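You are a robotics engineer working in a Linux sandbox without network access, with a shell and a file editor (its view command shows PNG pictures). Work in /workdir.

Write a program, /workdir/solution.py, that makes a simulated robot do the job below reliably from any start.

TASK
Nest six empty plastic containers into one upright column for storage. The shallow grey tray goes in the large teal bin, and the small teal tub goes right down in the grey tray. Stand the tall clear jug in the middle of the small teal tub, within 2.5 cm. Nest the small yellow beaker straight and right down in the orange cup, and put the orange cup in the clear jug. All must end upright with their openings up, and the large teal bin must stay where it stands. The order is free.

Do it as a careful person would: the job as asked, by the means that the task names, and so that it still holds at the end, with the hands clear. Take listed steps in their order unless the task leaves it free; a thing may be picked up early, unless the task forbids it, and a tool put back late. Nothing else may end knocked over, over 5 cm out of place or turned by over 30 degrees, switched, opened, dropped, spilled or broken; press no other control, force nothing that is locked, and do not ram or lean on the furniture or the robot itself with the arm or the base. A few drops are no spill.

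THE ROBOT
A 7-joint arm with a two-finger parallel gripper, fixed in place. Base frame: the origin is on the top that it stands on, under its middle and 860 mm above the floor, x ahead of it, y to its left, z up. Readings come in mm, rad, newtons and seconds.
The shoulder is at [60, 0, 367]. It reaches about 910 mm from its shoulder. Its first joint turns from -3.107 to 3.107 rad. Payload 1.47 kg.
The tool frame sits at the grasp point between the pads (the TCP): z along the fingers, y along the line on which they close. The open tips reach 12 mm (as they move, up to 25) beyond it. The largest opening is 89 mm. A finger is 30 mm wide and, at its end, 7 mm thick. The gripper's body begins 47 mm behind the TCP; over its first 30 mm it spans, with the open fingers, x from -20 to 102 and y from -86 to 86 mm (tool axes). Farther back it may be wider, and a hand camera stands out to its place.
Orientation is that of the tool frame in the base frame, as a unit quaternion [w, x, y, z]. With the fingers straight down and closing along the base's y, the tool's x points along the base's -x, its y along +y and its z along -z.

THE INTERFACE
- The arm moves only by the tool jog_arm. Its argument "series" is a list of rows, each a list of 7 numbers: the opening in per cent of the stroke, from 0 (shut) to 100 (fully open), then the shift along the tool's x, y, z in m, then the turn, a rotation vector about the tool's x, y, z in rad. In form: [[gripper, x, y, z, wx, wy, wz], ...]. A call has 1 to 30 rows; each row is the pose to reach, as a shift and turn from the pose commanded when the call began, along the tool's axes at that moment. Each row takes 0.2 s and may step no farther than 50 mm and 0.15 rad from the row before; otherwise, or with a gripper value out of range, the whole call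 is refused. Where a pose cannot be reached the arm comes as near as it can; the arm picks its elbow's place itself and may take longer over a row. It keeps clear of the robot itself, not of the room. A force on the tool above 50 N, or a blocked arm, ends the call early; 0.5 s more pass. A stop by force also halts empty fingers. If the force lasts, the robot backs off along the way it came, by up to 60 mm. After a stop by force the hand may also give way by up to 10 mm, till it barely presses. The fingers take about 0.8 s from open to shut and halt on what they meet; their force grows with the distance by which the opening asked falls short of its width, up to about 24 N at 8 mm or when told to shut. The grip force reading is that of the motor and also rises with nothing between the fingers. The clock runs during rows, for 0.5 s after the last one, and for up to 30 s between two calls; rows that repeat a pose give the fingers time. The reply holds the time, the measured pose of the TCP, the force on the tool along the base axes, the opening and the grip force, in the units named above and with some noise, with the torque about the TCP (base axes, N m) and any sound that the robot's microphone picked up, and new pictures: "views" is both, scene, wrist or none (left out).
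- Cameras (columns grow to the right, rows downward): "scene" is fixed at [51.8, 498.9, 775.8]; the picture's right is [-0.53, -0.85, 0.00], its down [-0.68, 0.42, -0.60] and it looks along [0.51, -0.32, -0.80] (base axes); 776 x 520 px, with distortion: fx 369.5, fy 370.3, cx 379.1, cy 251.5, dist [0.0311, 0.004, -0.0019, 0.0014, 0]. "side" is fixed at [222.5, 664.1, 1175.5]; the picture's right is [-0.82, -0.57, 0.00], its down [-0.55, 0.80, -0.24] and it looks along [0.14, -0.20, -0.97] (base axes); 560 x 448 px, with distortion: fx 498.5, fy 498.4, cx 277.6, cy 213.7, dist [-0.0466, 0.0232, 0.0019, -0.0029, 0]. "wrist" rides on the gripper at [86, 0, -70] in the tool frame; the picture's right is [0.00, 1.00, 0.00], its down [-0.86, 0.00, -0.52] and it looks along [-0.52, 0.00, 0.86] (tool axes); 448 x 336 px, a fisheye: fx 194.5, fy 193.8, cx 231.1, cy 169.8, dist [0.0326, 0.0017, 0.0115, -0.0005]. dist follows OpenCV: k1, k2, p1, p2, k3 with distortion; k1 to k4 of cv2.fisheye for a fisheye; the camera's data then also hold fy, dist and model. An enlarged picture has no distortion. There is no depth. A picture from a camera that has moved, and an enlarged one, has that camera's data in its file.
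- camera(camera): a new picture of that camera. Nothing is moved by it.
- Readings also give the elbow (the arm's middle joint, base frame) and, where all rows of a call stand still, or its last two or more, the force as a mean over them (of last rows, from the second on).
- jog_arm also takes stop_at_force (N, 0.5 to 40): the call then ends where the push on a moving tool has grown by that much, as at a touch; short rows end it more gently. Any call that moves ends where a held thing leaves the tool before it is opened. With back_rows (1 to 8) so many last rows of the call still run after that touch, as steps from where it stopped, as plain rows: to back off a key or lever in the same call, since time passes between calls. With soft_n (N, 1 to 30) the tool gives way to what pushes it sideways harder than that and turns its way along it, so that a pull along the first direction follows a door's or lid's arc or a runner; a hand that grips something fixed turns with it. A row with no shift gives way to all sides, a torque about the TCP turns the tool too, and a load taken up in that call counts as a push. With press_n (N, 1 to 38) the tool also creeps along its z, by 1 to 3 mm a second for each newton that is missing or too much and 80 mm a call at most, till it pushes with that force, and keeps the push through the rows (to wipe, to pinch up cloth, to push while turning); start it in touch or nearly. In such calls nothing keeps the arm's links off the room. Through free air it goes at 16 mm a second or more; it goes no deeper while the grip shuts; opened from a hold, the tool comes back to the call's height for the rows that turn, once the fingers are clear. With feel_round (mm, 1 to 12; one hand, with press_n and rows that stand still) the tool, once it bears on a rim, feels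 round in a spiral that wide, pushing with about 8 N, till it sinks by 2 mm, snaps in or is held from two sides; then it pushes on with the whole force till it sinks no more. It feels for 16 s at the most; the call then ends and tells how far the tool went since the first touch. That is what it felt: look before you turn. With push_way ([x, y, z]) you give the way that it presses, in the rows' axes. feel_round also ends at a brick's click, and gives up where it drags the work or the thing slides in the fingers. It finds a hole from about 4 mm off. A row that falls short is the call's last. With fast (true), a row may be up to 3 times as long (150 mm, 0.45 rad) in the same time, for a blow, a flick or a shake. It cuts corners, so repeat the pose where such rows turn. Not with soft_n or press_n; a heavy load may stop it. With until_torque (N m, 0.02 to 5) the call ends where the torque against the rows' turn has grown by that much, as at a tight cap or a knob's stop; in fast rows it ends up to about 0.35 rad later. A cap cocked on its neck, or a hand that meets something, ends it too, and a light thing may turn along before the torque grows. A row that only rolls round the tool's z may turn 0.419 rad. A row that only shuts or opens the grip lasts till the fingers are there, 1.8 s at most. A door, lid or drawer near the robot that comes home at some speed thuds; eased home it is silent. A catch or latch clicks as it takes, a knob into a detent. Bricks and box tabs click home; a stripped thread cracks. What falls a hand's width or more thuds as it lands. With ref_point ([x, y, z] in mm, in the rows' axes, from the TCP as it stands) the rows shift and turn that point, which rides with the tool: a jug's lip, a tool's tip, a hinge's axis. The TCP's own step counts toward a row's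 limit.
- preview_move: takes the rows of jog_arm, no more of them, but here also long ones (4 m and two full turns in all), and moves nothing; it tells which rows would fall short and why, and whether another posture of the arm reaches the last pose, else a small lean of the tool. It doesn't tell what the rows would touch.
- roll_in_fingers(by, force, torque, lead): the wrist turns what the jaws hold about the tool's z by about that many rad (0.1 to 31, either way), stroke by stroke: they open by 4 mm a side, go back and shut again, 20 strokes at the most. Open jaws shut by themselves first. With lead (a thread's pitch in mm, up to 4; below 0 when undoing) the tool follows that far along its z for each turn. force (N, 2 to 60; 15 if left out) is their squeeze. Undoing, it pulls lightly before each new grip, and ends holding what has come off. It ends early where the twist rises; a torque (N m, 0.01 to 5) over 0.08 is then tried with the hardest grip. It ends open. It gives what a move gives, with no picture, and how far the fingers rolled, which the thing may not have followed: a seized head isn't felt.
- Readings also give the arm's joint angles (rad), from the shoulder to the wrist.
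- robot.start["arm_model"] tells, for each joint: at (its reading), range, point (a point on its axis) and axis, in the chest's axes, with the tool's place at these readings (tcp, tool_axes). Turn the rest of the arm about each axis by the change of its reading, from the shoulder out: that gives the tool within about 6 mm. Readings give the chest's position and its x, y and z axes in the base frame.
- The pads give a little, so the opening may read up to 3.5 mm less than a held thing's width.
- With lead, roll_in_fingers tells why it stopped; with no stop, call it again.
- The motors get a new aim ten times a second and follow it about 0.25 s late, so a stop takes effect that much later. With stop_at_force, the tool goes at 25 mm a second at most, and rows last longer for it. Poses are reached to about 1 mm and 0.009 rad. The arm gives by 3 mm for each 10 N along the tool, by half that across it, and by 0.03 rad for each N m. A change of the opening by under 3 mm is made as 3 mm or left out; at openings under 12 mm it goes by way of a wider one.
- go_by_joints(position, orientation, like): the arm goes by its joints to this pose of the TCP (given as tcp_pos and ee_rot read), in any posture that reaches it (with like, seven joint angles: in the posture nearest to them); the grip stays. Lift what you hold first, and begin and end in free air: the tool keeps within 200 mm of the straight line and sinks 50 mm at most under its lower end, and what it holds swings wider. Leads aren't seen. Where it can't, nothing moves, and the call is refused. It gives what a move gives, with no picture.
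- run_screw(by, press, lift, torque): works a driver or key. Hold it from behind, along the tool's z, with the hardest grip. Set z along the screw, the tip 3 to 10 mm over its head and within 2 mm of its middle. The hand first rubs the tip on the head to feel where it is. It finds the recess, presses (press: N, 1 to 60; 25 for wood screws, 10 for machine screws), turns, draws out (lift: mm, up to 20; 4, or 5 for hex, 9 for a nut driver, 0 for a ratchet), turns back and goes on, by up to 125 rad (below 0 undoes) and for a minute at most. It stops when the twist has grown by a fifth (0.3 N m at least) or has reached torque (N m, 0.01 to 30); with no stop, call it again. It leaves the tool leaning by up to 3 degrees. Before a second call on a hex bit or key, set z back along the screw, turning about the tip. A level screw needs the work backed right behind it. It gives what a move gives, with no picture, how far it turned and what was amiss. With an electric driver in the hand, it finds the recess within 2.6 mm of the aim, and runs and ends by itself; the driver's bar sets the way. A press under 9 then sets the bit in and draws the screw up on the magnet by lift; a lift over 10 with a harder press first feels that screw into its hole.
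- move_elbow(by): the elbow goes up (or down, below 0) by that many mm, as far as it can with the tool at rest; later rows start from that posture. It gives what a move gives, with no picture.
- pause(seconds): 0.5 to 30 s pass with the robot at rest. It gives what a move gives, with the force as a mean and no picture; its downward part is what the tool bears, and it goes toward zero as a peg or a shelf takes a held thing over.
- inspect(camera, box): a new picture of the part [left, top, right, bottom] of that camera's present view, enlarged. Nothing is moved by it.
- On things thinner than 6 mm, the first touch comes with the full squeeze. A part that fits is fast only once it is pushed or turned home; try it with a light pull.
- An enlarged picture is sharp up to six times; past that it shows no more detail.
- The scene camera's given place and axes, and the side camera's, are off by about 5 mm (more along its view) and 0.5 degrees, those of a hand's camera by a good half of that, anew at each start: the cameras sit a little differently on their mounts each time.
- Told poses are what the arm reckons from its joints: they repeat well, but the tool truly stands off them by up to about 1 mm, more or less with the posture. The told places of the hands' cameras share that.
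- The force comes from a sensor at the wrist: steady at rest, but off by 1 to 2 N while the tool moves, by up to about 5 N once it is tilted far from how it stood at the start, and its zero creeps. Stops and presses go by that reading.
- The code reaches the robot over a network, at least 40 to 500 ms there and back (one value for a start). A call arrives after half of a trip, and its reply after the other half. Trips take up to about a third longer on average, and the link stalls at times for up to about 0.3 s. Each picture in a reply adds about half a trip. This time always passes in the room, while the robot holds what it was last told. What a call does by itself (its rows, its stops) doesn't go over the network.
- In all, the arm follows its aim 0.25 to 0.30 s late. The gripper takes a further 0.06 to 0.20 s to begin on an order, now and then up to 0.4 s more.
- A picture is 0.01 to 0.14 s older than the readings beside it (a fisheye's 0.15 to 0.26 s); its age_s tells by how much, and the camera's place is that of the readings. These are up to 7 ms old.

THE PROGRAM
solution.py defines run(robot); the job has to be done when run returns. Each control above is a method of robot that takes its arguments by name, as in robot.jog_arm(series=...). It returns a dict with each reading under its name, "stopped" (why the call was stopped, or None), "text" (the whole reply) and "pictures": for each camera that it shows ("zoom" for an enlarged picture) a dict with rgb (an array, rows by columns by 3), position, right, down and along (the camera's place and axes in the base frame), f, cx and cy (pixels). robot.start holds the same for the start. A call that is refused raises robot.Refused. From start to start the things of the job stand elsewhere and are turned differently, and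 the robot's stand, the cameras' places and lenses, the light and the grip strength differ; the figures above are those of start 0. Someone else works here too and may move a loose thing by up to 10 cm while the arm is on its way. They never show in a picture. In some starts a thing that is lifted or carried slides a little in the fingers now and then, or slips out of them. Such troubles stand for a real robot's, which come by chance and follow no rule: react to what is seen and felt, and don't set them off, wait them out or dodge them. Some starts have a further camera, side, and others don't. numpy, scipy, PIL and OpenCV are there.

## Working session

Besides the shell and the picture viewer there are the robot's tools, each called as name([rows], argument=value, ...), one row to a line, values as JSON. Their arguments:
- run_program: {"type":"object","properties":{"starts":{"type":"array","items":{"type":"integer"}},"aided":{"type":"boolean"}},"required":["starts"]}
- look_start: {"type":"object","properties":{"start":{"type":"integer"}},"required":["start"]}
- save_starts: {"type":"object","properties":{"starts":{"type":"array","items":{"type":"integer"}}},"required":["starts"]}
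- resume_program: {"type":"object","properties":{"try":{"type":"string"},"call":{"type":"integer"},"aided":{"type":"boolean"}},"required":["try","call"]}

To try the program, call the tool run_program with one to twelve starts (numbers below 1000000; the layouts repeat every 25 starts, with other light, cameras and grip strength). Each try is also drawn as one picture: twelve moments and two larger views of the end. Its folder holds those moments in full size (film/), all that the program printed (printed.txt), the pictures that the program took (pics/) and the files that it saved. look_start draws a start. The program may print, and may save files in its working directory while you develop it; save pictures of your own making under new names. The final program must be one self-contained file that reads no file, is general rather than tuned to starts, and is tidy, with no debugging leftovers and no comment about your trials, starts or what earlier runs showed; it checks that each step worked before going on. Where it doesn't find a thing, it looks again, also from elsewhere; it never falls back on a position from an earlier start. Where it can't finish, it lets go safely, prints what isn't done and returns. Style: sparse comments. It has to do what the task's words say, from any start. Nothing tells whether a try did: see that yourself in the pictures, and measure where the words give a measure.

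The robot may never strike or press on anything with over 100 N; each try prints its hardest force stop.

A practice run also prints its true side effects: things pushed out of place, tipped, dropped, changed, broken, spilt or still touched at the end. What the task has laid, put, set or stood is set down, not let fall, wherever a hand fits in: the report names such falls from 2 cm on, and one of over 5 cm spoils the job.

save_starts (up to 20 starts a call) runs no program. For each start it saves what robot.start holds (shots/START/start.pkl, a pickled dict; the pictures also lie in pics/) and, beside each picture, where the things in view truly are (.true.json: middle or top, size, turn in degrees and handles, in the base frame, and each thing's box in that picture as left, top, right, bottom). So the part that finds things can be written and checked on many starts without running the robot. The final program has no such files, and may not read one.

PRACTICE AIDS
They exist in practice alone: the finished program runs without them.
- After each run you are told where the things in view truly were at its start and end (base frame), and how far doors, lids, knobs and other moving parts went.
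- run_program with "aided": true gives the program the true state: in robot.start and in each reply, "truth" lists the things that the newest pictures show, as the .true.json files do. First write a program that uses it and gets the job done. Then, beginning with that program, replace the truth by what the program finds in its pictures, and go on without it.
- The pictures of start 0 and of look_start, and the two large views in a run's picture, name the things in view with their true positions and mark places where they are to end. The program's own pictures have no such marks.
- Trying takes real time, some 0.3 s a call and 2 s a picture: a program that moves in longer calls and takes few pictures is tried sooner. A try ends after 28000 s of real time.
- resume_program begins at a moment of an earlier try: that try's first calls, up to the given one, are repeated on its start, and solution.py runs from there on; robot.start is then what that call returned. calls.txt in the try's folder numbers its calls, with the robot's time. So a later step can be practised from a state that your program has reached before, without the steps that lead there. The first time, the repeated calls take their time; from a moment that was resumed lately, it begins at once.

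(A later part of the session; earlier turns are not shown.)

run_program(starts=[1000,1001,1002,1003,1004,1005,1006,1007,1008,1009,1010,1011])

```text
start 1000: the program ran to its end; ended at 348 s after 162 calls; force stops 0; side effects: none; picture: runs/031_start1000/film.png
truly, at the start (base frame, mm): lotion tray middle [652.0, 571.0, 20.0], turned 119.0 degrees; room caddy middle [389.0, 672.0, 30.0], turned -135.0 degrees; capsule tub middle [481.0, 424.0, 30.0], turned -135.0 degrees; litre jug middle [315.0, 339.0, 75.0], turned -121.0 degrees; small beaker middle [240.0, 127.0, 35.0], turned -84.0 degrees; measuring cup middle [384.0, 227.0, 40.0], turned -20.0 degrees; table scale tare button middle [1.0, 614.0, 19.0], slid to -0.0 (shut 0.0, open 2.0); open wax tin middle [212.0, 537.0, 7.0], turned -135.0 degrees; face cloth middle [78.0, 400.0, 3.0], its own corners [[66.0, 543.0, 3.0], [-62.0, 393.0, 3.0], [88.0, 263.0, 3.0], [216.0, 413.0, 3.0]], 100% lying open; table scale middle [-99.0, 636.0, 9.0], turned 45.0 degrees
truly, at the end (base frame, mm): lotion tray middle [377.0, 654.0, 24.0], turned 45.0 degrees; room caddy middle [389.0, 672.0, 30.0], turned -135.0 degrees; capsule tub middle [379.0, 655.0, 38.0], turned -135.0 degrees; litre jug middle [377.0, 654.0, 87.0], turned -60.0 degrees; small beaker middle [387.0, 658.0, 55.0], turned -35.0 degrees; measuring cup middle [387.0, 658.0, 56.0], turned 58.0 degrees; open wax tin middle [212.0, 537.0, 7.0], turned -135.0 degrees; face cloth middle [78.0, 400.0, 3.0], its own corners [[66.0, 543.0, 3.0], [-62.0, 393.0, 3.0], [88.0, 263.0, 3.0], [216.0, 413.0, 3.0]], 100% lying open; hand towel middle [211.0, 877.0, 3.0], its own corners [[255.0, 1133.0, 3.0], [-31.0, 824.0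, 3.0], [165.0, 628.0, 3.0], [451.0, 938.0, 3.0]], 100% lying open; table scale tare button middle [1.0, 614.0, 19.0], slid to -0.0 (shut 0.0, open 2.0)
truly, parts that move: table scale tare button slides from 0 (shut) to 2 (open) mm: -0 at the start, -0 to -0 on the way, -0 at the end
Trying again: the tub is not below the fingers.

start 1001: the program ran to its end; ended at 270 s after 136 calls; force stops 0; side effects: none; picture: runs/031_start1001/film.png
truly, at the start (base frame, mm): lotion tray middle [879.0, -53.0, 20.0], turned -164.0 degrees; room caddy middle [700.0, 200.0, 30.0], turned 180.0 degrees; capsule tub middle [638.0, -20.0, 30.0], turned 78.0 degrees; litre jug middle [420.0, 60.0, 75.0], turned 180.0 degrees; small beaker middle [267.0, -46.0, 35.0], turned 15.0 degrees; measuring cup middle [440.0, -104.0, 40.0], turned 114.0 degrees; face cloth middle [288.0, 227.0, 3.0], its own corners [[381.0, 337.0, 3.0], [184.0, 322.0, 3.0], [198.0, 124.0, 3.0], [395.0, 139.0, 3.0]], 100% lying open; open wax tin middle [480.0, 230.0, 7.0], turned 180.0 degrees
truly, at the end (base frame, mm): lotion tray middle [702.0, 203.0, 24.0], turned -180.0 degrees; room caddy middle [700.0, 200.0, 30.0], turned 180.0 degrees; capsule tub middle [701.0, 204.0, 38.0], turned 0.0 degrees; litre jug middle [701.0, 207.0, 87.0], turned -165.0 degrees; small beaker middle [696.0, 216.0, 55.0], turned 61.0 degrees; measuring cup middle [696.0, 216.0, 56.0], turned 165.0 degrees; open wax tin middle [480.0, 230.0, 7.0], turned 180.0 degrees; hand towel middle [719.0, 470.0, 3.0], its own corners [[932.0, 620.0, 3.0], [511.0, 604.0, 3.0], [511.0, 328.0, 3.0], [932.0, 344.0, 3.0]], 100% lying open; table scale tare button middle [385.0, 434.0, 19.0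], slid to -0.0 (shut 0.0, open 2.0); face cloth middle [288.0, 227.0, 3.0], its own corners [[381.0, 337.0, 3.0], [184.0, 322.0, 3.0], [198.0, 124.0, 3.0], [395.0, 139.0, 3.0]], 100% lying open
truly, parts that move: table scale tare button slides from 0 (shut) to 2 (open) mm: -0 at the start, -0 to -0 on the way, -0 at the end

start 1002: the program ran to its end; ended at 428 s after 222 calls; force stops 0; side effects: none; picture: runs/031_start1002/film.png
truly, at the start (base frame, mm): lotion tray middle [647.0, 554.0, 20.0], turned -140.0 degrees; room caddy middle [354.0, 636.0, 30.0], turned -135.0 degrees; capsule tub middle [486.0, 400.0, 30.0], turned -144.0 degrees; litre jug middle [257.0, 392.0, 75.0], turned 46.0 degrees; small beaker middle [224.0, 276.0, 35.0], turned 57.0 degrees; measuring cup middle [371.0, 266.0, 40.0], turned 52.0 degrees
truly, at the end (base frame, mm): lotion tray middle [324.0, 624.0, 24.0], turned -135.0 degrees; room caddy middle [354.0, 636.0, 30.0], turned -135.0 degrees; capsule tub middle [324.0, 624.0, 38.0], turned -135.0 degrees; litre jug middle [322.0, 625.0, 87.0], turned 57.0 degrees; small beaker middle [333.0, 624.0, 55.0], turned -13.0 degrees; measuring cup middle [332.0, 624.0, 56.0], turned 95.0 degrees; open wax tin middle [177.0, 502.0, 7.0], turned -135.0 degrees; face cloth middle [43.0, 365.0, 3.0], its own corners [[31.0, 508.0, 3.0], [-98.0, 358.0, 3.0], [53.0, 228.0, 3.0], [181.0, 378.0, 3.0]], 100% lying open; table scale tare button middle [-35.0, 579.0, 19.0], slid to -0.0 (shut 0.0, open 2.0); hand towel middle [175.0, 841.0, 3.0], its own corners [[220.0, 1098.0, 3.0], [-66.0, 789.0, 3.0], [129.0, 593.0, 3.0], [416.0, 902.0, 3.0]], 100% lying open
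truly, parts that move: table scale tare button slides from 0 (shut) to 2 (open) mm: -0 at the start, -0 to -0 on the way, -0 at the end
Trying again: the load slipped out of the fingers.

start 1003: the program ran to its end; ended at 272 s after 141 calls; force stops 0; side effects: none; picture: runs/031_start1003/film.png
truly, at the start (base frame, mm): lotion tray middle [901.0, -83.0, 20.0], turned 11.0 degrees; room caddy middle [797.0, 201.0, 30.0], turned -176.0 degrees; capsule tub middle [638.0, -14.0, 30.0], turned -1.0 degrees; litre jug middle [429.0, 25.0, 75.0], turned -16.0 degrees; small beaker middle [268.0, -11.0, 35.0], turned 131.0 degrees; measuring cup middle [372.0, -117.0, 40.0], turned 121.0 degrees; table scale tare button middle [385.0, 434.0, 19.0], slid to -0.0 (shut 0.0, open 2.0); face cloth middle [288.0, 227.0, 3.0], its own corners [[381.0, 337.0, 3.0], [184.0, 322.0, 3.0], [198.0, 124.0, 3.0], [395.0, 139.0, 3.0]], 100% lying open; open wax tin middle [480.0, 230.0, 7.0], turned 180.0 degrees; table scale middle [330.0, 520.0, 9.0], turned 0.0 degrees
truly, at the end (base frame, mm): lotion tray middle [777.0, 202.0, 24.0], turned 3.0 degrees; room caddy middle [797.0, 201.0, 30.0], turned -176.0 degrees; capsule tub middle [778.0, 202.0, 38.0], turned -177.0 degrees; litre jug middle [779.0, 200.0, 87.0], turned -56.0 degrees; small beaker middle [771.0, 191.0, 55.0], turned 106.0 degrees; measuring cup middle [771.0, 191.0, 56.0], turned 98.0 degrees; open wax tin middle [480.0, 230.0, 7.0], turned 180.0 degrees; hand towel middle [719.0, 470.0, 3.0], its own corners [[932.0, 620.0, 3.0], [511.0, 604.0, 3.0], [511.0, 328.0, 3.0], [932.0, 344.0, 3.0]], 100% lying open
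truly, parts that move: table scale tare button slides from 0 (shut) to 2 (open) mm: -0 at the start, -0 to -0 on the way, -0 at the end

start 1004: the program ran to its end; ended at 253 s after 136 calls; force stops 0; side effects: none; picture: runs/031_start1004/film.png
truly, at the start (base frame, mm): lotion tray middle [676.0, 566.0, 20.0], turned -121.0 degrees; room caddy middle [416.0, 658.0, 30.0], turned 44.0 degrees; capsule tub middle [515.0, 412.0, 30.0], turned 119.0 degrees; litre jug middle [320.0, 344.0, 75.0], turned 103.0 degrees; small beaker middle [288.0, 166.0, 35.0], turned 72.0 degrees; measuring cup middle [428.0, 267.0, 40.0], turned -131.0 degrees
truly, at the end (base frame, mm): lotion tray middle [401.0, 628.0, 24.0], turned -136.0 degrees; room caddy middle [416.0, 658.0, 30.0], turned 44.0 degrees; capsule tub middle [401.0, 629.0, 38.0], turned -136.0 degrees; litre jug middle [398.0, 630.0, 87.0], turned 143.0 degrees; small beaker middle [404.0, 631.0, 55.0], turned 114.0 degrees; measuring cup middle [404.0, 630.0, 56.0], turned -69.0 degrees; open wax tin middle [212.0, 537.0, 7.0], turned -135.0 degrees; face cloth middle [78.0, 400.0, 3.0], its own corners [[66.0, 543.0, 3.0], [-62.0, 393.0, 3.0], [88.0, 263.0, 3.0], [216.0, 413.0, 3.0]], 100% lying open
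truly, parts that move: table scale tare button slides from 0 (shut) to 2 (open) mm: -0 at the start, -0 to -0 on the way, -0 at the end

start 1005: the program ran to its end; ended at 302 s after 172 calls; force stops 0; side effects: none; picture: runs/031_start1005/film.png
truly, at the start (base frame, mm): lotion tray middle [636.0, 594.0, 20.0], turned -135.0 degrees; room caddy middle [465.0, 697.0, 30.0], turned 46.0 degrees; capsule tub middle [506.0, 418.0, 30.0], turned 107.0 degrees; litre jug middle [238.0, 316.0, 75.0], turned -135.0 degrees; small beaker middle [286.0, 190.0, 35.0], turned -24.0 degrees; measuring cup middle [389.0, 262.0, 40.0], turned -135.0 degrees
truly, at the end (base frame, mm): lotion tray middle [426.0, 676.0, 24.0], turned -134.0 degrees; room caddy middle [465.0, 697.0, 30.0], turned 46.0 degrees; capsule tub middle [427.0, 676.0, 38.0], turned -134.0 degrees; litre jug middle [425.0, 676.0, 87.0], turned -94.0 degrees; small beaker middle [418.0, 676.0, 55.0], turned 22.0 degrees; measuring cup middle [418.0, 676.0, 56.0], turned -89.0 degrees; open wax tin middle [212.0, 537.0, 7.0], turned -135.0 degrees; hand towel middle [211.0, 877.0, 3.0], its own corners [[255.0, 1133.0, 3.0], [-31.0, 824.0, 3.0], [165.0, 628.0, 3.0], [451.0, 938.0, 3.0]], 100% lying open
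truly, parts that move: table scale tare button slides from 0 (shut) to 2 (open) mm: -0 at the start, -0 to -0 on the way, -0 at the end
Trying again: the beaker is not below the fingers.

start 1006: the program ran to its end; ended at 313 s after 137 calls; force stops 0; side effects: none; picture: runs/031_start1006/film.png
truly, at the start (base frame, mm): lotion tray middle [907.0, -74.0, 20.0], turned 81.0 degrees; room caddy middle [764.0, 193.0, 30.0], turned 7.0 degrees; capsule tub middle [591.0, -75.0, 30.0], turned -73.0 degrees; litre jug middle [374.0, 28.0, 75.0], turned 98.0 degrees; small beaker middle [187.0, -28.0, 35.0], turned -16.0 degrees; measuring cup middle [289.0, -100.0, 40.0], turned -178.0 degrees
truly, at the end (base frame, mm): lotion tray middle [721.0, 201.0, 24.0], turned -173.0 degrees; room caddy middle [764.0, 193.0, 30.0], turned 7.0 degrees; capsule tub middle [721.0, 202.0, 38.0], turned 6.0 degrees; litre jug middle [721.0, 204.0, 87.0], turned 131.0 degrees; small beaker middle [725.0, 198.0, 55.0], turned 31.0 degrees; measuring cup middle [725.0, 198.0, 56.0], turned -111.0 degrees; open wax tin middle [480.0, 230.0, 7.0], turned 180.0 degrees; hand towel middle [719.0, 470.0, 3.0], its own corners [[932.0, 620.0, 3.0], [511.0, 604.0, 3.0], [511.0, 328.0, 3.0], [932.0, 344.0, 3.0]], 100% lying open
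truly, parts that move: table scale tare button slides from 0 (shut) to 2 (open) mm: -0 at the start, -0 to -0 on the way, -0 at the end

start 1007: the program ran to its end; ended at 294 s after 134 calls; force stops 0; side effects: none; picture: runs/031_start1007/film.png
truly, at the start (base frame, mm): lotion tray middle [587.0, -655.0, 20.0], turned -43.0 degrees; room caddy middle [636.0, -354.0, 30.0], turned 135.0 degrees; capsule tub middle [421.0, -484.0, 30.0], turned 25.0 degrees; litre jug middle [271.0, -214.0, 75.0], turned 173.0 degrees; small beaker middle [113.0, -180.0, 35.0], turned 175.0 degrees; measuring cup middle [156.0, -303.0, 40.0], turned 111.0 degrees; open wax tin middle [502.0, -177.0, 7.0], turned 135.0 degrees
truly, at the end (base frame, mm): lotion tray middle [637.0, -355.0, 24.0], turned -45.0 degrees; room caddy middle [636.0, -354.0, 30.0], turned 135.0 degrees; capsule tub middle [637.0, -354.0, 38.0], turned -46.0 degrees; litre jug middle [636.0, -356.0, 87.0], turned -174.0 degrees; small beaker middle [629.0, -362.0, 55.0], turned -140.0 degrees; measuring cup middle [630.0, -362.0, 56.0], turned 148.0 degrees; open wax tin middle [502.0, -177.0, 7.0], turned 135.0 degrees; hand towel middle [841.0, -175.0, 3.0], its own corners [[1098.0, -220.0, 3.0], [789.0, 66.0, 3.0], [593.0, -129.0, 3.0], [902.0, -416.0, 3.0]], 100% lying open; table scale tare button middle [579.0, 35.0, 19.0], slid to -0.0 (shut 0.0, open 2.0); face cloth middle [365.0, -43.0, 3.0], its own corners [[508.0, -31.0, 3.0], [358.0, 98.0, 3.0], [228.0, -53.0, 3.0], [378.0, -181.0, 3.0]], 100% lying open
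truly, parts that move: table scale tare button slides from 0 (shut) to 2 (open) mm: -0 at the start, -0 to -0 on the way, -0 at the end

start 1008: the program ran to its end; ended at 288 s after 164 calls; force stops 0; side effects: none; picture: runs/031_start1008/film.png
truly, at the start (base frame, mm): lotion tray middle [649.0, 571.0, 20.0], turned 47.0 degrees; room caddy middle [431.0, 651.0, 30.0], turned -128.0 degrees; capsule tub middle [481.0, 424.0, 30.0], turned -135.0 degrees; litre jug middle [329.0, 353.0, 75.0], turned -129.0 degrees; small beaker middle [235.0, 184.0, 35.0], turned 162.0 degrees; measuring cup middle [431.0, 269.0, 40.0], turned 150.0 degrees; face cloth middle [78.0, 400.0, 3.0], its own corners [[66.0, 543.0, 3.0], [-62.0, 393.0, 3.0], [88.0, 263.0, 3.0], [216.0, 413.0, 3.0]], 100% lying open
truly, at the end (base frame, mm): lotion tray middle [396.0, 624.0, 24.0], turned 52.0 degrees; room caddy middle [431.0, 651.0, 30.0], turned -128.0 degrees; capsule tub middle [396.0, 622.0, 38.0], turned -128.0 degrees; litre jug middle [394.0, 622.0, 87.0], turned -92.0 degrees; small beaker middle [407.0, 619.0, 55.0], turned 169.0 degrees; measuring cup middle [407.0, 619.0, 56.0], turned -167.0 degrees; open wax tin middle [212.0, 537.0, 7.0], turned -135.0 degrees; face cloth middle [78.0, 400.0, 3.0], its own corners [[66.0, 543.0, 3.0], [-62.0, 393.0, 3.0], [88.0, 263.0, 3.0], [216.0, 413.0, 3.0]], 100% lying open
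truly, parts that move: table scale tare button slides from 0 (shut) to 2 (open) mm: -0 at the start, -0 to -0 on the way, -0 at the end
Trying again: the tub is not below the fingers.

start 1009: the program ran to its end; ended at 254 s after 140 calls; force stops 0; side effects: none; picture: runs/031_start1009/film.png
truly, at the start (base frame, mm): lotion tray middle [915.0, -47.0, 20.0], turned -54.0 degrees; room caddy middle [750.0, 200.0, 30.0], turned -180.0 degrees; capsule tub middle [650.0, -68.0, 30.0], turned -38.0 degrees; litre jug middle [470.0, 60.0, 75.0], turned -180.0 degrees; small beaker middle [274.0, -26.0, 35.0], turned 5.0 degrees; measuring cup middle [476.0, -114.0, 40.0], turned -80.0 degrees
truly, at the end (base frame, mm): lotion tray middle [752.0, 200.0, 24.0], turned 0.0 degrees; room caddy middle [750.0, 200.0, 30.0], turned -180.0 degrees; capsule tub middle [753.0, 200.0, 38.0], turned -1.0 degrees; litre jug middle [754.0, 199.0, 87.0], turned 149.0 degrees; small beaker middle [757.0, 203.0, 55.0], turned -17.0 degrees; measuring cup middle [757.0, 203.0, 56.0], turned -89.0 degrees; open wax tin middle [530.0, 230.0, 7.0], turned -180.0 degrees; hand towel middle [769.0, 471.0, 3.0], its own corners [[982.0, 621.0, 3.0], [561.0, 604.0, 3.0], [561.0, 328.0, 3.0], [982.0, 344.0, 3.0]], 100% lying open; table scale tare button middle [435.0, 434.0, 19.0], slid to -0.0 (shut 0.0, open 2.0); face cloth middle [338.0, 228.0, 3.0], its own corners [[431.0, 337.0, 3.0], [234.0, 322.0, 3.0], [248.0, 124.0, 3.0], [445.0, 139.0, 3.0]], 100% lying open
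truly, parts that move: table scale tare button slides from 0 (shut) to 2 (open) mm: -0 at the start, -0 to -0 on the way, -0 at the end

start 1010: the program ran to its end; ended at 338 s after 182 calls; force stops 0; side effects: small beaker tipped; picture: runs/031_start1010/film.png
truly, at the start (base frame, mm): lotion tray middle [898.0, -63.0, 20.0], turned 122.0 degrees; room caddy middle [811.0, 191.0, 30.0], turned -172.0 degrees; capsule tub middle [571.0, -55.0, 30.0], turned -57.0 degrees; litre jug middle [358.0, 43.0, 75.0], turned -127.0 degrees; small beaker middle [219.0, -74.0, 35.0], turned 92.0 degrees; measuring cup middle [395.0, -126.0, 40.0], turned 179.0 degrees
truly, at the end (base frame, mm): lotion tray middle [797.0, 189.0, 24.0], turned -172.0 degrees; room caddy middle [811.0, 191.0, 30.0], turned -172.0 degrees; capsule tub middle [797.0, 190.0, 38.0], turned 8.0 degrees; litre jug middle [575.0, -56.0, 75.0], turned -140.0 degrees; small beaker middle [158.0, -67.0, 28.0], turned 62.0 degrees; measuring cup middle [395.0, -126.0, 40.0], turned 179.0 degrees; face cloth middle [288.0, 228.0, 3.0], its own corners [[381.0, 337.0, 3.0], [184.0, 322.0, 3.0], [198.0, 124.0, 3.0], [395.0, 139.0, 3.0]], 100% lying open; duster middle [-52.0, 188.0, 1.0], its own corners [[48.0, 267.0, 1.0], [-128.0, 288.0, 1.0], [-150.0, 112.0, 1.0], [26.0, 91.0, 1.0]], 100% lying open
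truly, parts that move: table scale tare button slides from 0 (shut) to 2 (open) mm: -0 at the start, -0 to -0 on the way, -0 at the end
Trying again: the load slipped out of the fingers.
Trying again: there is no way to grip the beaker.
Trying again: there is no way to grip the beaker.
Trying again: there is no way to grip the beaker.
Stopped: there is no way to grip the beaker.
Not done: the beaker is not seated in the cup.
Not done: the cup is not seated in the jug.
Not done: the jug is not seated in the tub.

start 1011: the program ran to its end; ended at 298 s after 136 calls; force stops 0; side effects: none; picture: runs/031_start1011/film.png
truly, at the start (base frame, mm): lotion tray middle [542.0, -618.0, 20.0], turned 1.0 degrees; room caddy middle [636.0, -354.0, 30.0], turned 135.0 degrees; capsule tub middle [373.0, -441.0, 30.0], turned -54.0 degrees; litre jug middle [402.0, -252.0, 75.0], turned -57.0 degrees; small beaker middle [202.0, -134.0, 35.0], turned 43.0 degrees; measuring cup middle [173.0, -320.0, 40.0], turned 3.0 degrees; open wax tin middle [502.0, -177.0, 7.0], turned 135.0 degrees; face cloth middle [365.0, -43.0, 3.0], its own corners [[508.0, -31.0, 3.0], [358.0, 98.0, 3.0], [228.0, -53.0, 3.0], [378.0, -181.0, 3.0]], 100% lying open; table scale middle [601.0, 134.0, 9.0], turned -45.0 degrees
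truly, at the end (base frame, mm): lotion tray middle [638.0, -352.0, 24.0], turned -45.0 degrees; room caddy middle [636.0, -354.0, 30.0], turned 135.0 degrees; capsule tub middle [639.0, -351.0, 38.0], turned -45.0 degrees; litre jug middle [638.0, -353.0, 87.0], turned -53.0 degrees; small beaker middle [640.0, -349.0, 55.0], turned 40.0 degrees; measuring cup middle [640.0, -349.0, 56.0], turned 41.0 degrees; open wax tin middle [502.0, -177.0, 7.0], turned 135.0 degrees; hand towel middle [841.0, -175.0, 3.0], its own corners [[1098.0, -220.0, 3.0], [789.0, 66.0, 3.0], [593.0, -129.0, 3.0], [902.0, -416.0, 3.0]], 100% lying open; table scale tare button middle [579.0, 35.0, 19.0], slid to -0.0 (shut 0.0, open 2.0); face cloth middle [365.0, -43.0, 3.0], its own corners [[508.0, -31.0, 3.0], [358.0, 98.0, 3.0], [228.0, -53.0, 3.0], [378.0, -181.0, 3.0]], 100% lying open
truly, parts that move: table scale tare button slides from 0 (shut) to 2 (open) mm: -0 at the start, -0 to -0 on the way, -0 at the end
```

View /workdir/runs/031_start1010/film.png

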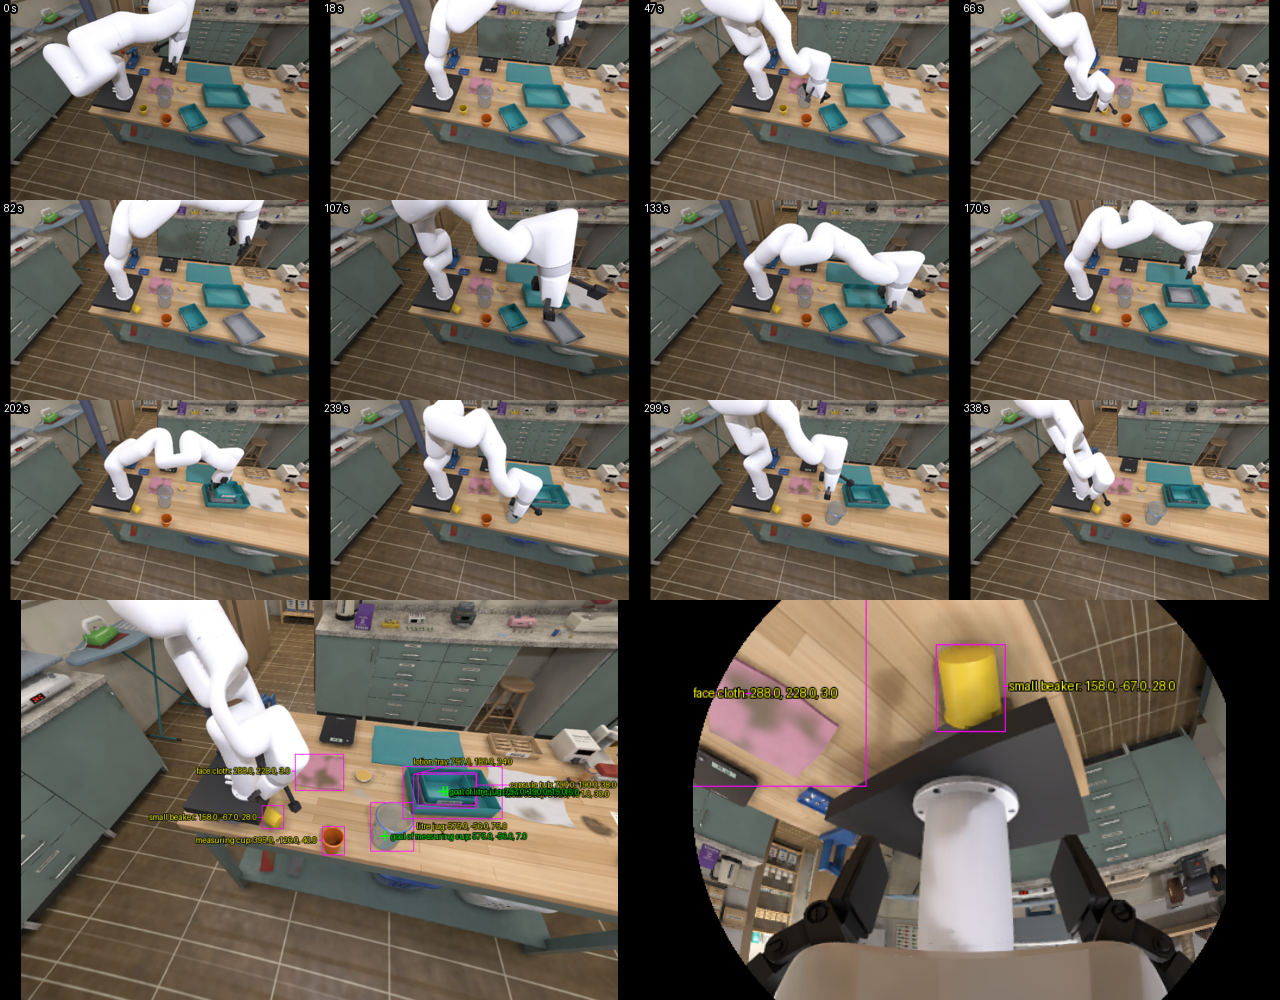

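```bash
cd /workdir && cat runs/031_start1010/calls.txt | cut -c1-170 | head -70; ls runs/031_start1010/pics | head -80
```

```text
1 7.8 s jog_arm
2 9.5 s go_by_joints
3 9.7 s camera
4 12.3 s jog_arm
5 12.5 s camera
6 12.8 s camera
7 13.0 s camera
8 17.6 s jog_arm
9 17.8 s inspect
10 21.0 s jog_arm
11 21.2 s inspect
12 24.4 s jog_arm
13 24.6 s inspect
14 27.7 s jog_arm
15 27.9 s inspect
16 30.4 s jog_arm
17 30.6 s inspect
18 33.2 s jog_arm
19 33.4 s inspect
20 35.9 s jog_arm
21 36.1 s inspect
22 40.1 s jog_arm
23 40.2 s inspect
24 46.6 s jog_arm
25 46.8 s inspect
26 50.7 s jog_arm
27 50.9 s inspect
28 53.5 s jog_arm
29 53.6 s inspect
30 56.7 s jog_arm
31 56.8 s inspect
32 59.8 s jog_arm
33 59.9 s camera
34 61.8 s jog_arm
35 63.5 s jog_arm
36 65.8 s jog_arm
37 67.9 s jog_arm
38 68.0 s camera
39 71.4 s jog_arm
40 73.3 s jog_arm
41 76.8 s jog_arm
42 78.2 s go_by_joints
43 81.8 s jog_arm
44 82.0 s inspect
45 85.5 s jog_arm
46 85.6 s inspect
47 88.9 s jog_arm
48 89.0 s inspect
49 93.5 s jog_arm
50 93.7 s inspect
51 96.3 s jog_arm
52 96.4 s inspect
53 98.4 s jog_arm
54 98.5 s inspect
55 102.7 s jog_arm
56 103.7 s go_by_joints
57 103.9 s camera
58 106.5 s jog_arm
59 106.7 s camera
60 106.9 s camera
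61 107.2 s camera
62 111.7 s jog_arm
63 111.8 s inspect
64 114.3 s jog_arm
65 114.5 s inspect
66 117.0 s jog_arm
67 117.2 s inspect
68 119.8 s jog_arm
69 119.9 s inspect
70 123.2 s jog_arm
000_scene.json
000_scene.png
000_side.json
000_side.png
000_wrist.json
000_wrist.png
004_wrist.json
004_wrist.png
006_wrist.json
006_wrist.png
007_scene.json
007_scene.png
008_side.json
008_side.png
010_zoom.json
010_zoom.png
013_zoom.json
013_zoom.png
016_zoom.json
016_zoom.png
018_zoom.json
018_zoom.png
021_zoom.json
021_zoom.png
023_zoom.json
023_zoom.png
026_zoom.json
026_zoom.png
028_zoom.json
028_zoom.png
031_zoom.json
031_zoom.png
033_zoom.json
033_zoom.png
036_zoom.json
036_zoom.png
038_zoom.json
038_zoom.png
041_wrist.json
041_wrist.png
047_wrist.json
047_wrist.png
055_zoom.json
055_zoom.png
058_zoom.json
058_zoom.png
061_zoom.json
061_zoom.png
063_zoom.json
063_zoom.png
066_zoom.json
066_zoom.png
068_zoom.json
068_zoom.png
072_wrist.json
072_wrist.png
074_wrist.json
074_wrist.png
075_scene.json
075_scene.png
076_side.json
076_side.png
078_zoom.json
078_zoom.png
081_zoom.json
081_zoom.png
083_zoom.json
083_zoom.png
085_zoom.json
085_zoom.png
088_zoom.json
088_zoom.png
090_zoom.json
090_zoom.png
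093_zoom.json
093_zoom.png
095_wrist.json
095_wrist.png
101_wrist.json
101_wrist.png
```

```bash
cd /workdir && cat src/e_job.py
```

```text
# ---------------------------------------------------------------- the bench

# Slack of a fit along x, y and z and about them.
STANDING = (99, 99, 15, 0.05, 0.05, 99)
ASKEW = (99, 99, 30, 30, 30, 99)
NUDGED = (99, 99, 0.3, 0.05, 0.05, 99)
RESTING = (99, 99, 2, 0.05, 0.05, 99)
PINCHED = (50, 1.5, 50, 2, 50, 2)


class Bench:
    """What is known of the containers, and the looking that keeps it true.

    Poses are in the base frame; those of the load, outermost first, are in the tool frame.
    """

    def __init__(self, robot, arm):
        self.robot, self.arm = robot, arm
        self.poses = {}
        self.load = {}
        self.mount = np.eye(4)
        self.fixed = [camera for camera in ("scene", "side") if camera in robot.start["pictures"]]
        self.first = [View(picture, hand=self.hand()) for picture in robot.start["pictures"].values()]
        self.wide, self.wide_tool = View(robot.start["pictures"]["wrist"]), arm.pose
        self.seen = self.spare = None

    def hand(self):
        return apply(self.arm.pose, hand_points(round(self.arm.width)))

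    def view(self, camera="wrist"):
        picture = self.robot.camera(camera=camera)["pictures"][camera]
        return View(picture, self.mount if camera == "wrist" else np.eye(4), self.hand())

    def close_up(self, name):
        points = apply(self.wide_tool @ inv(self.arm.pose) @ self.poses[name], SHAPES[name].surface)
        pixels, size = self.wide.project(points), np.array(self.wide.rgb.shape[1::-1])
        corners = np.clip(pixels.min(0) - 18, 0, size - 40), np.clip(pixels.max(0) + 18, 40, size)
        picture = self.robot.inspect(camera="wrist", box=np.int32(corners).ravel().tolist())["pictures"]["zoom"]
        return View(picture, self.mount, self.hand())

    def contents(self, name):
        return [n for n in SHAPES if holds(name, n, self.poses)]

    def record(self, name, T):
        """Notes a container's pose; what it holds goes with it."""
        if name in self.poses:
            turned = heading(inv(self.poses[name]) @ T)
            T = T @ turn(z=-turned if SHAPES[name].round else np.pi * (abs(turned) > np.pi / 2))
            for n in self.contents(name):
                self.poses[n] = T @ inv(self.poses[name]) @ self.poses[n]
        self.poses[name] = T

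    def fit(self, name, view, slack, span, T=None):
        shape, T = SHAPES[name], self.poses[name] if T is None else T
        others = {n: P for n, P in self.poses.items() if n != name}
        others.update({n: self.arm.pose @ P for n, P in self.load.items()})
        if lying(T):
            return Fit(name, T, view, around(name, self.poses), shift(*shape.middle(T)), slack, span)
        slack = (*slack[:5], 0.05) if shape.round else slack
        return Fit(name, T, view, others, T @ shift(z=shape.height), slack, span)

    def measure(self, name, view):
        """The best fit near the container's last pose: standing, or else askew on other rims or on its side."""
        shape, T = SHAPES[name], self.poses[name]
        fits = [self.fit(name, view, STANDING, 20, T if lying(T) else upright(T))]
        if fits[0].support < 0.85 and not shape.round:
            sight = view.eye - shape.middle(T)
            fits += [self.fit(name, view, ASKEW, 20, shift(*sight * (z - T[2, 3]) / sight[2]) @ T)
                     for z in (T[2, 3], 20, 40, 60)]
            for _ in range(2):
                fits.append(self.fit(name, view, ASKEW, 12, max(fits, key=Fit.merit).pose))
        elif fits[0].support < 0.72 and name in SMALL:
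            x, y, _ = shape.middle(T)
            fits += [self.fit(name, view, RESTING, 25, shape.on_side(x, y, yaw)) for yaw in TURNS[::3]]
        return max(fits, key=Fit.merit)

    def riding(self):
        """Points on the hand and its load, in the tool frame."""
        points = [hand_points(round(width)) for width in {self.arm.width, max(self.arm.width, self.arm.opening)}]
        return np.vstack(points + [apply(P, SHAPES[n].surface) for n, P in self.load.items()])

    def travel(self, goal, least_height=0.0):
        legs = safe_route(self.arm.aim, self.arm.roll, goal, self.riding(), self.poses, least_height)
        self.arm.follow(legs, 32 if self.load else 42)

    def bring_camera(self, goal, least_height):
        self.arm.opening = STROKE
        with suppress(Short):
            self.travel(goal, least_height)

    def look(self, name, rolled=0.0):
        """Measures a container from close above; returns whether it is there."""
        for _ in range(3):
            before = self.poses[name]
            self.bring_camera(viewpoint(name, before, self.poses, rolled), 200)
            self.seen = self.close_up(name)
            fit = self.measure(name, self.seen)
            if fit.support < (0.55 if SHAPES[name].round else 0.65) or fit.count < 60 or fit.pose[2, 3] < -15:
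                return False
            self.record(name, fit.pose)
            if apart(before, self.poses[name])[0] < 15:
                break
        return True

    def station(self, azimuth, radius=380, height=450, tilt=5 * DEG):
        place = shift(SHOULDER[0]) @ turn(z=azimuth) @ shift(radius, 0, height)
        self.bring_camera(place @ turn(y=-tilt) @ FINGERS_DOWN, 400)

    def overview(self, azimuth):
        """Views of the bench in this direction, from two high poses of the hand and from the fixed cameras."""
        self.station(azimuth)
        self.arm.square_up()
        near = self.view()
        self.station(azimuth, 600, 430, 25 * DEG)
        return [near] + [self.view(camera) for camera in ("wrist", *self.fixed)]

    def find(self, names, azimuth):
        """Searches the bench for these containers, from further sides if need be."""
        missing = list(names)
        for aside in (0, 0.6, -0.6):
            views = self.overview(azimuth + aside)
            guesses = {name: candidates(name, views) for name in missing}
            for name, poses in guesses.items():
                self.record(name, poses[0])
            missing = [name for name, poses in guesses.items() if not any(self.holds_up(name, T) for T in poses)]
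            if not missing:
                return
        raise Lost(f"not found: {', '.join(missing)}")

    def holds_up(self, name, T):
        self.record(name, T)
        try:
            return self.look(name)
        except NoWay:
            return False

    def survey(self):
        azimuths = [polar(candidates(name, self.first, count=1)[0])[1] for name in SHAPES]
        self.find(SHAPES, np.median(azimuths) + 0.1)
        self.calibrate()
        for T in self.poses.values():
            T[2, 3] = 0
        self.spare = self.poses["tub"]

    def calibrate(self):
        """Finds how the hand's camera sits on its mount: views of the cup from three sides have to agree."""
        for _ in range(3):
            slopes, misses = [], []
            for rolled in (0.0, 1.6, -1.6):
                if self.look("cup", rolled):
                    slopes.append(np.hstack([-self.seen.pose[:3, :3], np.eye(3, 2)]))
                    misses.append(self.poses["cup"][:3, 3])
            if len(slopes) == 3:
                answer, misfit = np.linalg.lstsq(np.vstack(slopes), np.concatenate(misses), rcond=None)[:2]
                if misfit.sum() < 12:
                    self.mount = shift(*answer[:3])
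                    return
            self.confirm("cup")
        raise Lost("the hand's camera gives no consistent views of the cup")

    def shows(self, inner):
        """Whether the last close view shows this container inside the one that was looked at."""
        level = self.fit(inner, self.seen, RESTING, 30).pose
        fit = max(self.fit(inner, self.seen, STANDING, 20), self.fit(inner, self.seen, STANDING, 4, level),
                  key=lambda fit: fit.support)
        if fit.support < 0.6 or fit.count < 30:
            return False
        self.record(inner, fit.pose)
        return True

    def confirm(self, name):
        """Measures a container afresh, with a cup or beaker in it, and searches for what is not there."""
        azimuth = polar(self.poses[name])[1]
        if name == "tray" and holds("tray", "tub", self.poses):
            return
        if not self.look(name):
            self.find([name], azimuth)
        if SHAPES[name].round and not lying(self.poses[name]):
            for inner in self.contents(name):
                if not (self.shows(inner) or any(self.look(name, r) and self.shows(inner) for r in (1.2, -1.2))):
                    self.find([inner], azimuth)
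                    self.confirm(inner)
                    break

    def review(self):
        """Measures everything afresh."""
        self.station(polar(self.arm.aim)[1])
        self.arm.square_up()
        for name in ("bin", "tub", "tray", "jug", "cup", "beaker"):
            if not any(holds(outer, name, self.poses) for outer in ("jug", "cup")):
                self.confirm(name)

    def spot(self, name):
        """Finds a container that has been moved a little, without travelling; returns whether it did."""
        views = [self.view(camera) for camera in ("wrist", *self.fixed)]
        for T in candidates(name, views, self.poses[name][:2, 3], (300, 300)):
            fit = self.fit(name, views[0], STANDING, 16, T)
            if fit.support > 0.6 and fit.count > 50:
                self.record(name, fit.pose)
                return True
        return False


# ---------------------------------------------------------------- the job

class Job:
    def __init__(self, robot):
        self.arm = Arm(robot)
        self.bench = Bench(robot, self.arm)
        self.poses = self.bench.poses
        self.troubles = (Trouble, robot.Refused)
        self.grip = None
        self.tried = []
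        self.wary = True

    def seated(self, name, into):
        if not holds(into, name, self.poses):
            return False
        local = inv(self.poses[into]) @ self.poses[name]
        centred = name != "jug" or np.hypot(*local[:2, 3]) < 15
        return centred and local[2, 3] < FLOOR + 4 and slant(self.poses[name]) < 4 * DEG

    def unfinished(self):
        return [(name, into) for name, into in STEPS if not self.seated(name, into)]

    def rise(self):
        """Goes straight up until the fingers are clear of the containers around them."""
        here = self.arm.aim
        tops = [T[2, 3] + SHAPES[n].height for n, T in self.poses.items()
                if SHAPES[n].outside(apply(inv(T), here[:3, 3])) < 100]
        height = max(tops, default=0) + 55 - here[2, 3]
        if height > 25:
            self.arm.follow([[shift(z=20) @ here]], 8)
        if height > 0:
            self.arm.move(shift(z=height) @ here)

    def hover(self, name):
        """Brings the open fingers just above the grip, and makes sure that nothing below them has been moved."""
        bench, grip = self.bench, self.grip
        self.arm.opening = grip.jaws.wide
        for _ in range(3):
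            try:
                bench.travel(grip.above, 190 * (self.arm.aim[2, 3] > 190))
            except (NoWay, Short):
                raise Trouble(f"the hand does not get to the {name}")
            view, before = bench.view(), self.poses[name]
            fit = bench.fit(name, view, RESTING, 12)
            if fit.count < 40 and not self.wary:
                break
            if fit.support < 0.47 or fit.count < 40:
                raise Trouble(f"the {name} is not below the fingers")
            bench.record(name, fit.pose)
            grip.tool = self.poses[name] @ inv(before) @ grip.tool
            if posture(grip.tool)[0] > WRIST_RANGE[1] + 2:
                raise Trouble(f"the {name} has been moved")
            if apart(before, self.poses[name])[0] < 5:
                break
        for other, T in around(name, self.poses).items():
            nested = any(holds(outer, other, self.poses) for outer in self.poses)
            if self.wary and not nested and apart(T, grip.tool)[0] < 300:
                fit = bench.fit(other, view, NUDGED, 10)
                if fit.count > 80 and fit.support < 0.11:
                    raise Trouble(f"the {other} has been moved")

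    def pick(self, name):
        arm, grip, jaws = self.arm, self.grip, self.grip.jaws
        arm.move(shift(z=jaws.depth + 12) @ grip.tool)
        if arm.feel(grip.tool, 5):
            raise Trouble(f"the hand touched something above the {name}")
        arm.jaws(0)
        if not jaws.least < arm.width < jaws.most:
            arm.jaws(max(jaws.wide, arm.width + 8))
            raise Trouble(f"the fingers did not shut on the {name}")
        taken = inv(grip.hold) @ inv(self.poses[name])
        self.bench.load = {n: taken @ self.poses.pop(n) for n in [name] + self.bench.contents(name)}
        arm.holding = True
        if lying(arm.aim @ self.bench.load[name]):
            arm.move(way_out(arm.aim, self.bench.riding(), self.poses), 12)
        arm.move(shift(z=25) @ arm.aim, 12)

    def watch_load(self, name, view):
        """Measures how the container sits in the fingers."""
        tool, load = self.arm.pose, self.bench.load
        fits = [Fit(name, tool @ load[name], view, self.poses, tool, PINCHED, span) for span in (4, 10, 25)]
        fit = max(fits, key=lambda fit: fit.support - 0.005 * np.linalg.norm(fit.change))
        if fit.support < 0.22:
            raise Trouble(f"the {name} sits badly in the fingers")
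        slid = inv(tool) @ fit.pose @ inv(load[name])
        load.update({n: slid @ P for n, P in load.items()})

    def watch_target(self, into, view):
        """Checks that the container below is still where it was measured."""
        fit = self.bench.fit(into, view, NUDGED, 8)
        if fit.count > 60 and fit.support < 0.3:
            self.arm.move(shift(z=110) @ self.arm.aim)
            if not self.bench.spot(into):
                raise Trouble(f"the {into} has been moved")
        elif fit.count > 60 and fit.support > 0.5 and (SHAPES[into].round or apart(fit.start, fit.pose)[0] > 4):
            self.bench.record(into, fit.pose)

    def watch(self, name, into):
        view = self.bench.view()
        self.watch_load(name, view)
        self.watch_target(into, view)

    def line_up(self, name, into):
        """Brings the load over its seat and corrects until both agree; returns the tool's pose at the seat."""
        arm, shape = self.arm, SHAPES[name]
        for attempt in range(6):
            hold = inv(self.bench.load[name])
            seat = best_seat(name, into, hold, self.grip.jaws.loose, self.poses, arm.aim)[1]
            if seat is None:
                raise Trouble(f"there is no way to seat the {name}")
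            top = max(apply(T, SHAPES[n].surface)[:, 2].max() for n, T in self.poses.items()
                      if n == into or holds(n, into, self.poses))
            above = shift(z=top + 14 - apply(seat, shape.surface)[:, 2].min()) @ seat @ hold
            off, angle = apart(arm.aim, above)
            if attempt and off < 4 and angle < 2 * DEG:
                arm.move(above)
                return seat @ hold
            self.bench.travel(above)
            self.watch(name, into)
        raise Trouble(f"the {name} does not stay in line with the {into}")

    def insert(self, name, into):
        arm = self.arm
        self.watch_load(name, self.bench.view())
        for _ in range(3):
            goal = self.line_up(name, into)
            above = arm.aim
            if not arm.feel(shift(z=9) @ goal, 5):
                # In the jug the hand would touch first, and its knuckles need room to spread.
                tight = name == "cup"
                if arm.feel(shift(z=-2 if tight else -5) @ goal, 2, 3) and tight:
                    arm.move(shift(z=2) @ arm.aim)
                return
            arm.move(above)
            self.watch(name, into)
        raise Trouble(f"the {name} does not go down into the {into}")

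    def set_down(self):
        """Lowers the load until it bears on something."""
        lowest = min(apply(self.arm.aim @ P, SHAPES[n].surface)[:, 2].min() for n, P in self.bench.load.items())
        self.arm.feel(shift(z=-lowest - 10) @ self.arm.aim, 3, 3)

    def release(self):
        """Lets go, and expects the load to stand upright on the floor below it."""
        arm, load = self.arm, self.bench.load
        name, held = next(iter(load.items()))
        x, y, _ = SHAPES[name].middle(arm.pose @ held)
        floors = [T[2, 3] + FLOOR for n, T in self.poses.items() if holds(n, name, {n: T, name: shift(x, y, T[2, 3])})]
        standing = shift(x, y, max(floors, default=0)) @ turn(z=heading(arm.pose @ held))
        self.poses.update({n: standing @ inv(held) @ P for n, P in load.items()})
        self.bench.load, arm.holding = {}, False
        arm.jaws(max(self.grip.jaws.loose, arm.width + 5))

    def take(self, name, into):
        self.grip = best_grip(name, into, self.poses, self.tried)
        self.tried.append(self.grip.tool)
        self.hover(name)
        self.pick(name)

    def put_on_bench(self, name, places):
        self.take(name, places)
        try:
            self.bench.travel(shift(z=25) @ self.grip.seat @ self.grip.hold)
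        except (NoWay, Short):
            raise Trouble(f"the {name} cannot be put down from this grip")
        self.set_down()
        self.release()
        self.rise()
        self.bench.confirm(name)

    def make_room(self, name):
        """Nests the boxes first, and then stands the nearest round container where the tub stood."""
        for step in self.unfinished():
            if not SHAPES[step[0]].round:
                self.nest(*step)
        nearest = min({"jug", "cup"} - {name}, key=lambda n: apart(self.poses[n], self.poses[name])[0])
        self.bench.confirm(nearest)
        self.put_on_bench(nearest, [(self.bench.spare @ turn(z=yaw), 0.0) for yaw in TURNS])
        self.bench.spare = None

    def stand_up(self, name):
        try:
            self.put_on_bench(name, bench_seats(name, self.poses))
        except NoWay:
            if self.bench.spare is None:
                raise
            self.make_room(name)

    def nest(self, name, into):
        tall_neighbour = ["jug"] * bool(apart(self.poses["jug"], self.poses[name])[0] < 260)
        for part in dict.fromkeys([into, *tall_neighbour, name]):
            self.bench.confirm(part)
            if lying(self.poses[part]):
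                self.stand_up(part)
                return
        self.take(name, into)
        self.insert(name, into)
        self.release()
        self.rise()
        if name == "jug":
            self.bench.look(into)
        self.bench.confirm(into if name in SMALL else name)
        if not self.seated(name, into):
            raise Trouble(f"the {name} is not seated in the {into}")

    def recover(self):
        """Puts back what is still held, and gets the hand clear."""
        with suppress(*self.troubles):
            if self.arm.holding:
                self.bench.travel(shift(z=30) @ self.grip.tool)
        with suppress(*self.troubles):
            if self.arm.holding:
                self.set_down()
        with suppress(*self.troubles):
            if self.bench.load:
                self.release()
            self.rise()

    def run(self):
        look, surveyed, dead_ends = self.bench.survey, False, 0
        for _ in range(30):
            try:
                if look:
                    look()
                look, surveyed = None, True
                if not self.unfinished():
                    return
                self.nest(*self.unfinished()[0])
                self.wary, dead_ends = True, 0
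            except self.troubles as trouble:
                self.recover()
                dead_ends += isinstance(trouble, NoWay)
                if dead_ends > 3:
                    raise Lost(trouble)
                print(f"Trying again: {trouble}.")
                look, self.wary = self.bench.review if surveyed else self.bench.survey, False
        raise Lost("too many attempts")


def run(robot):
    job = Job(robot)
    try:
        job.run()
    except Lost as reason:
        print(f"Stopped: {reason}.")
    for name, into in job.unfinished():
        print(f"Not done: the {name} is not seated in the {into}.")
```

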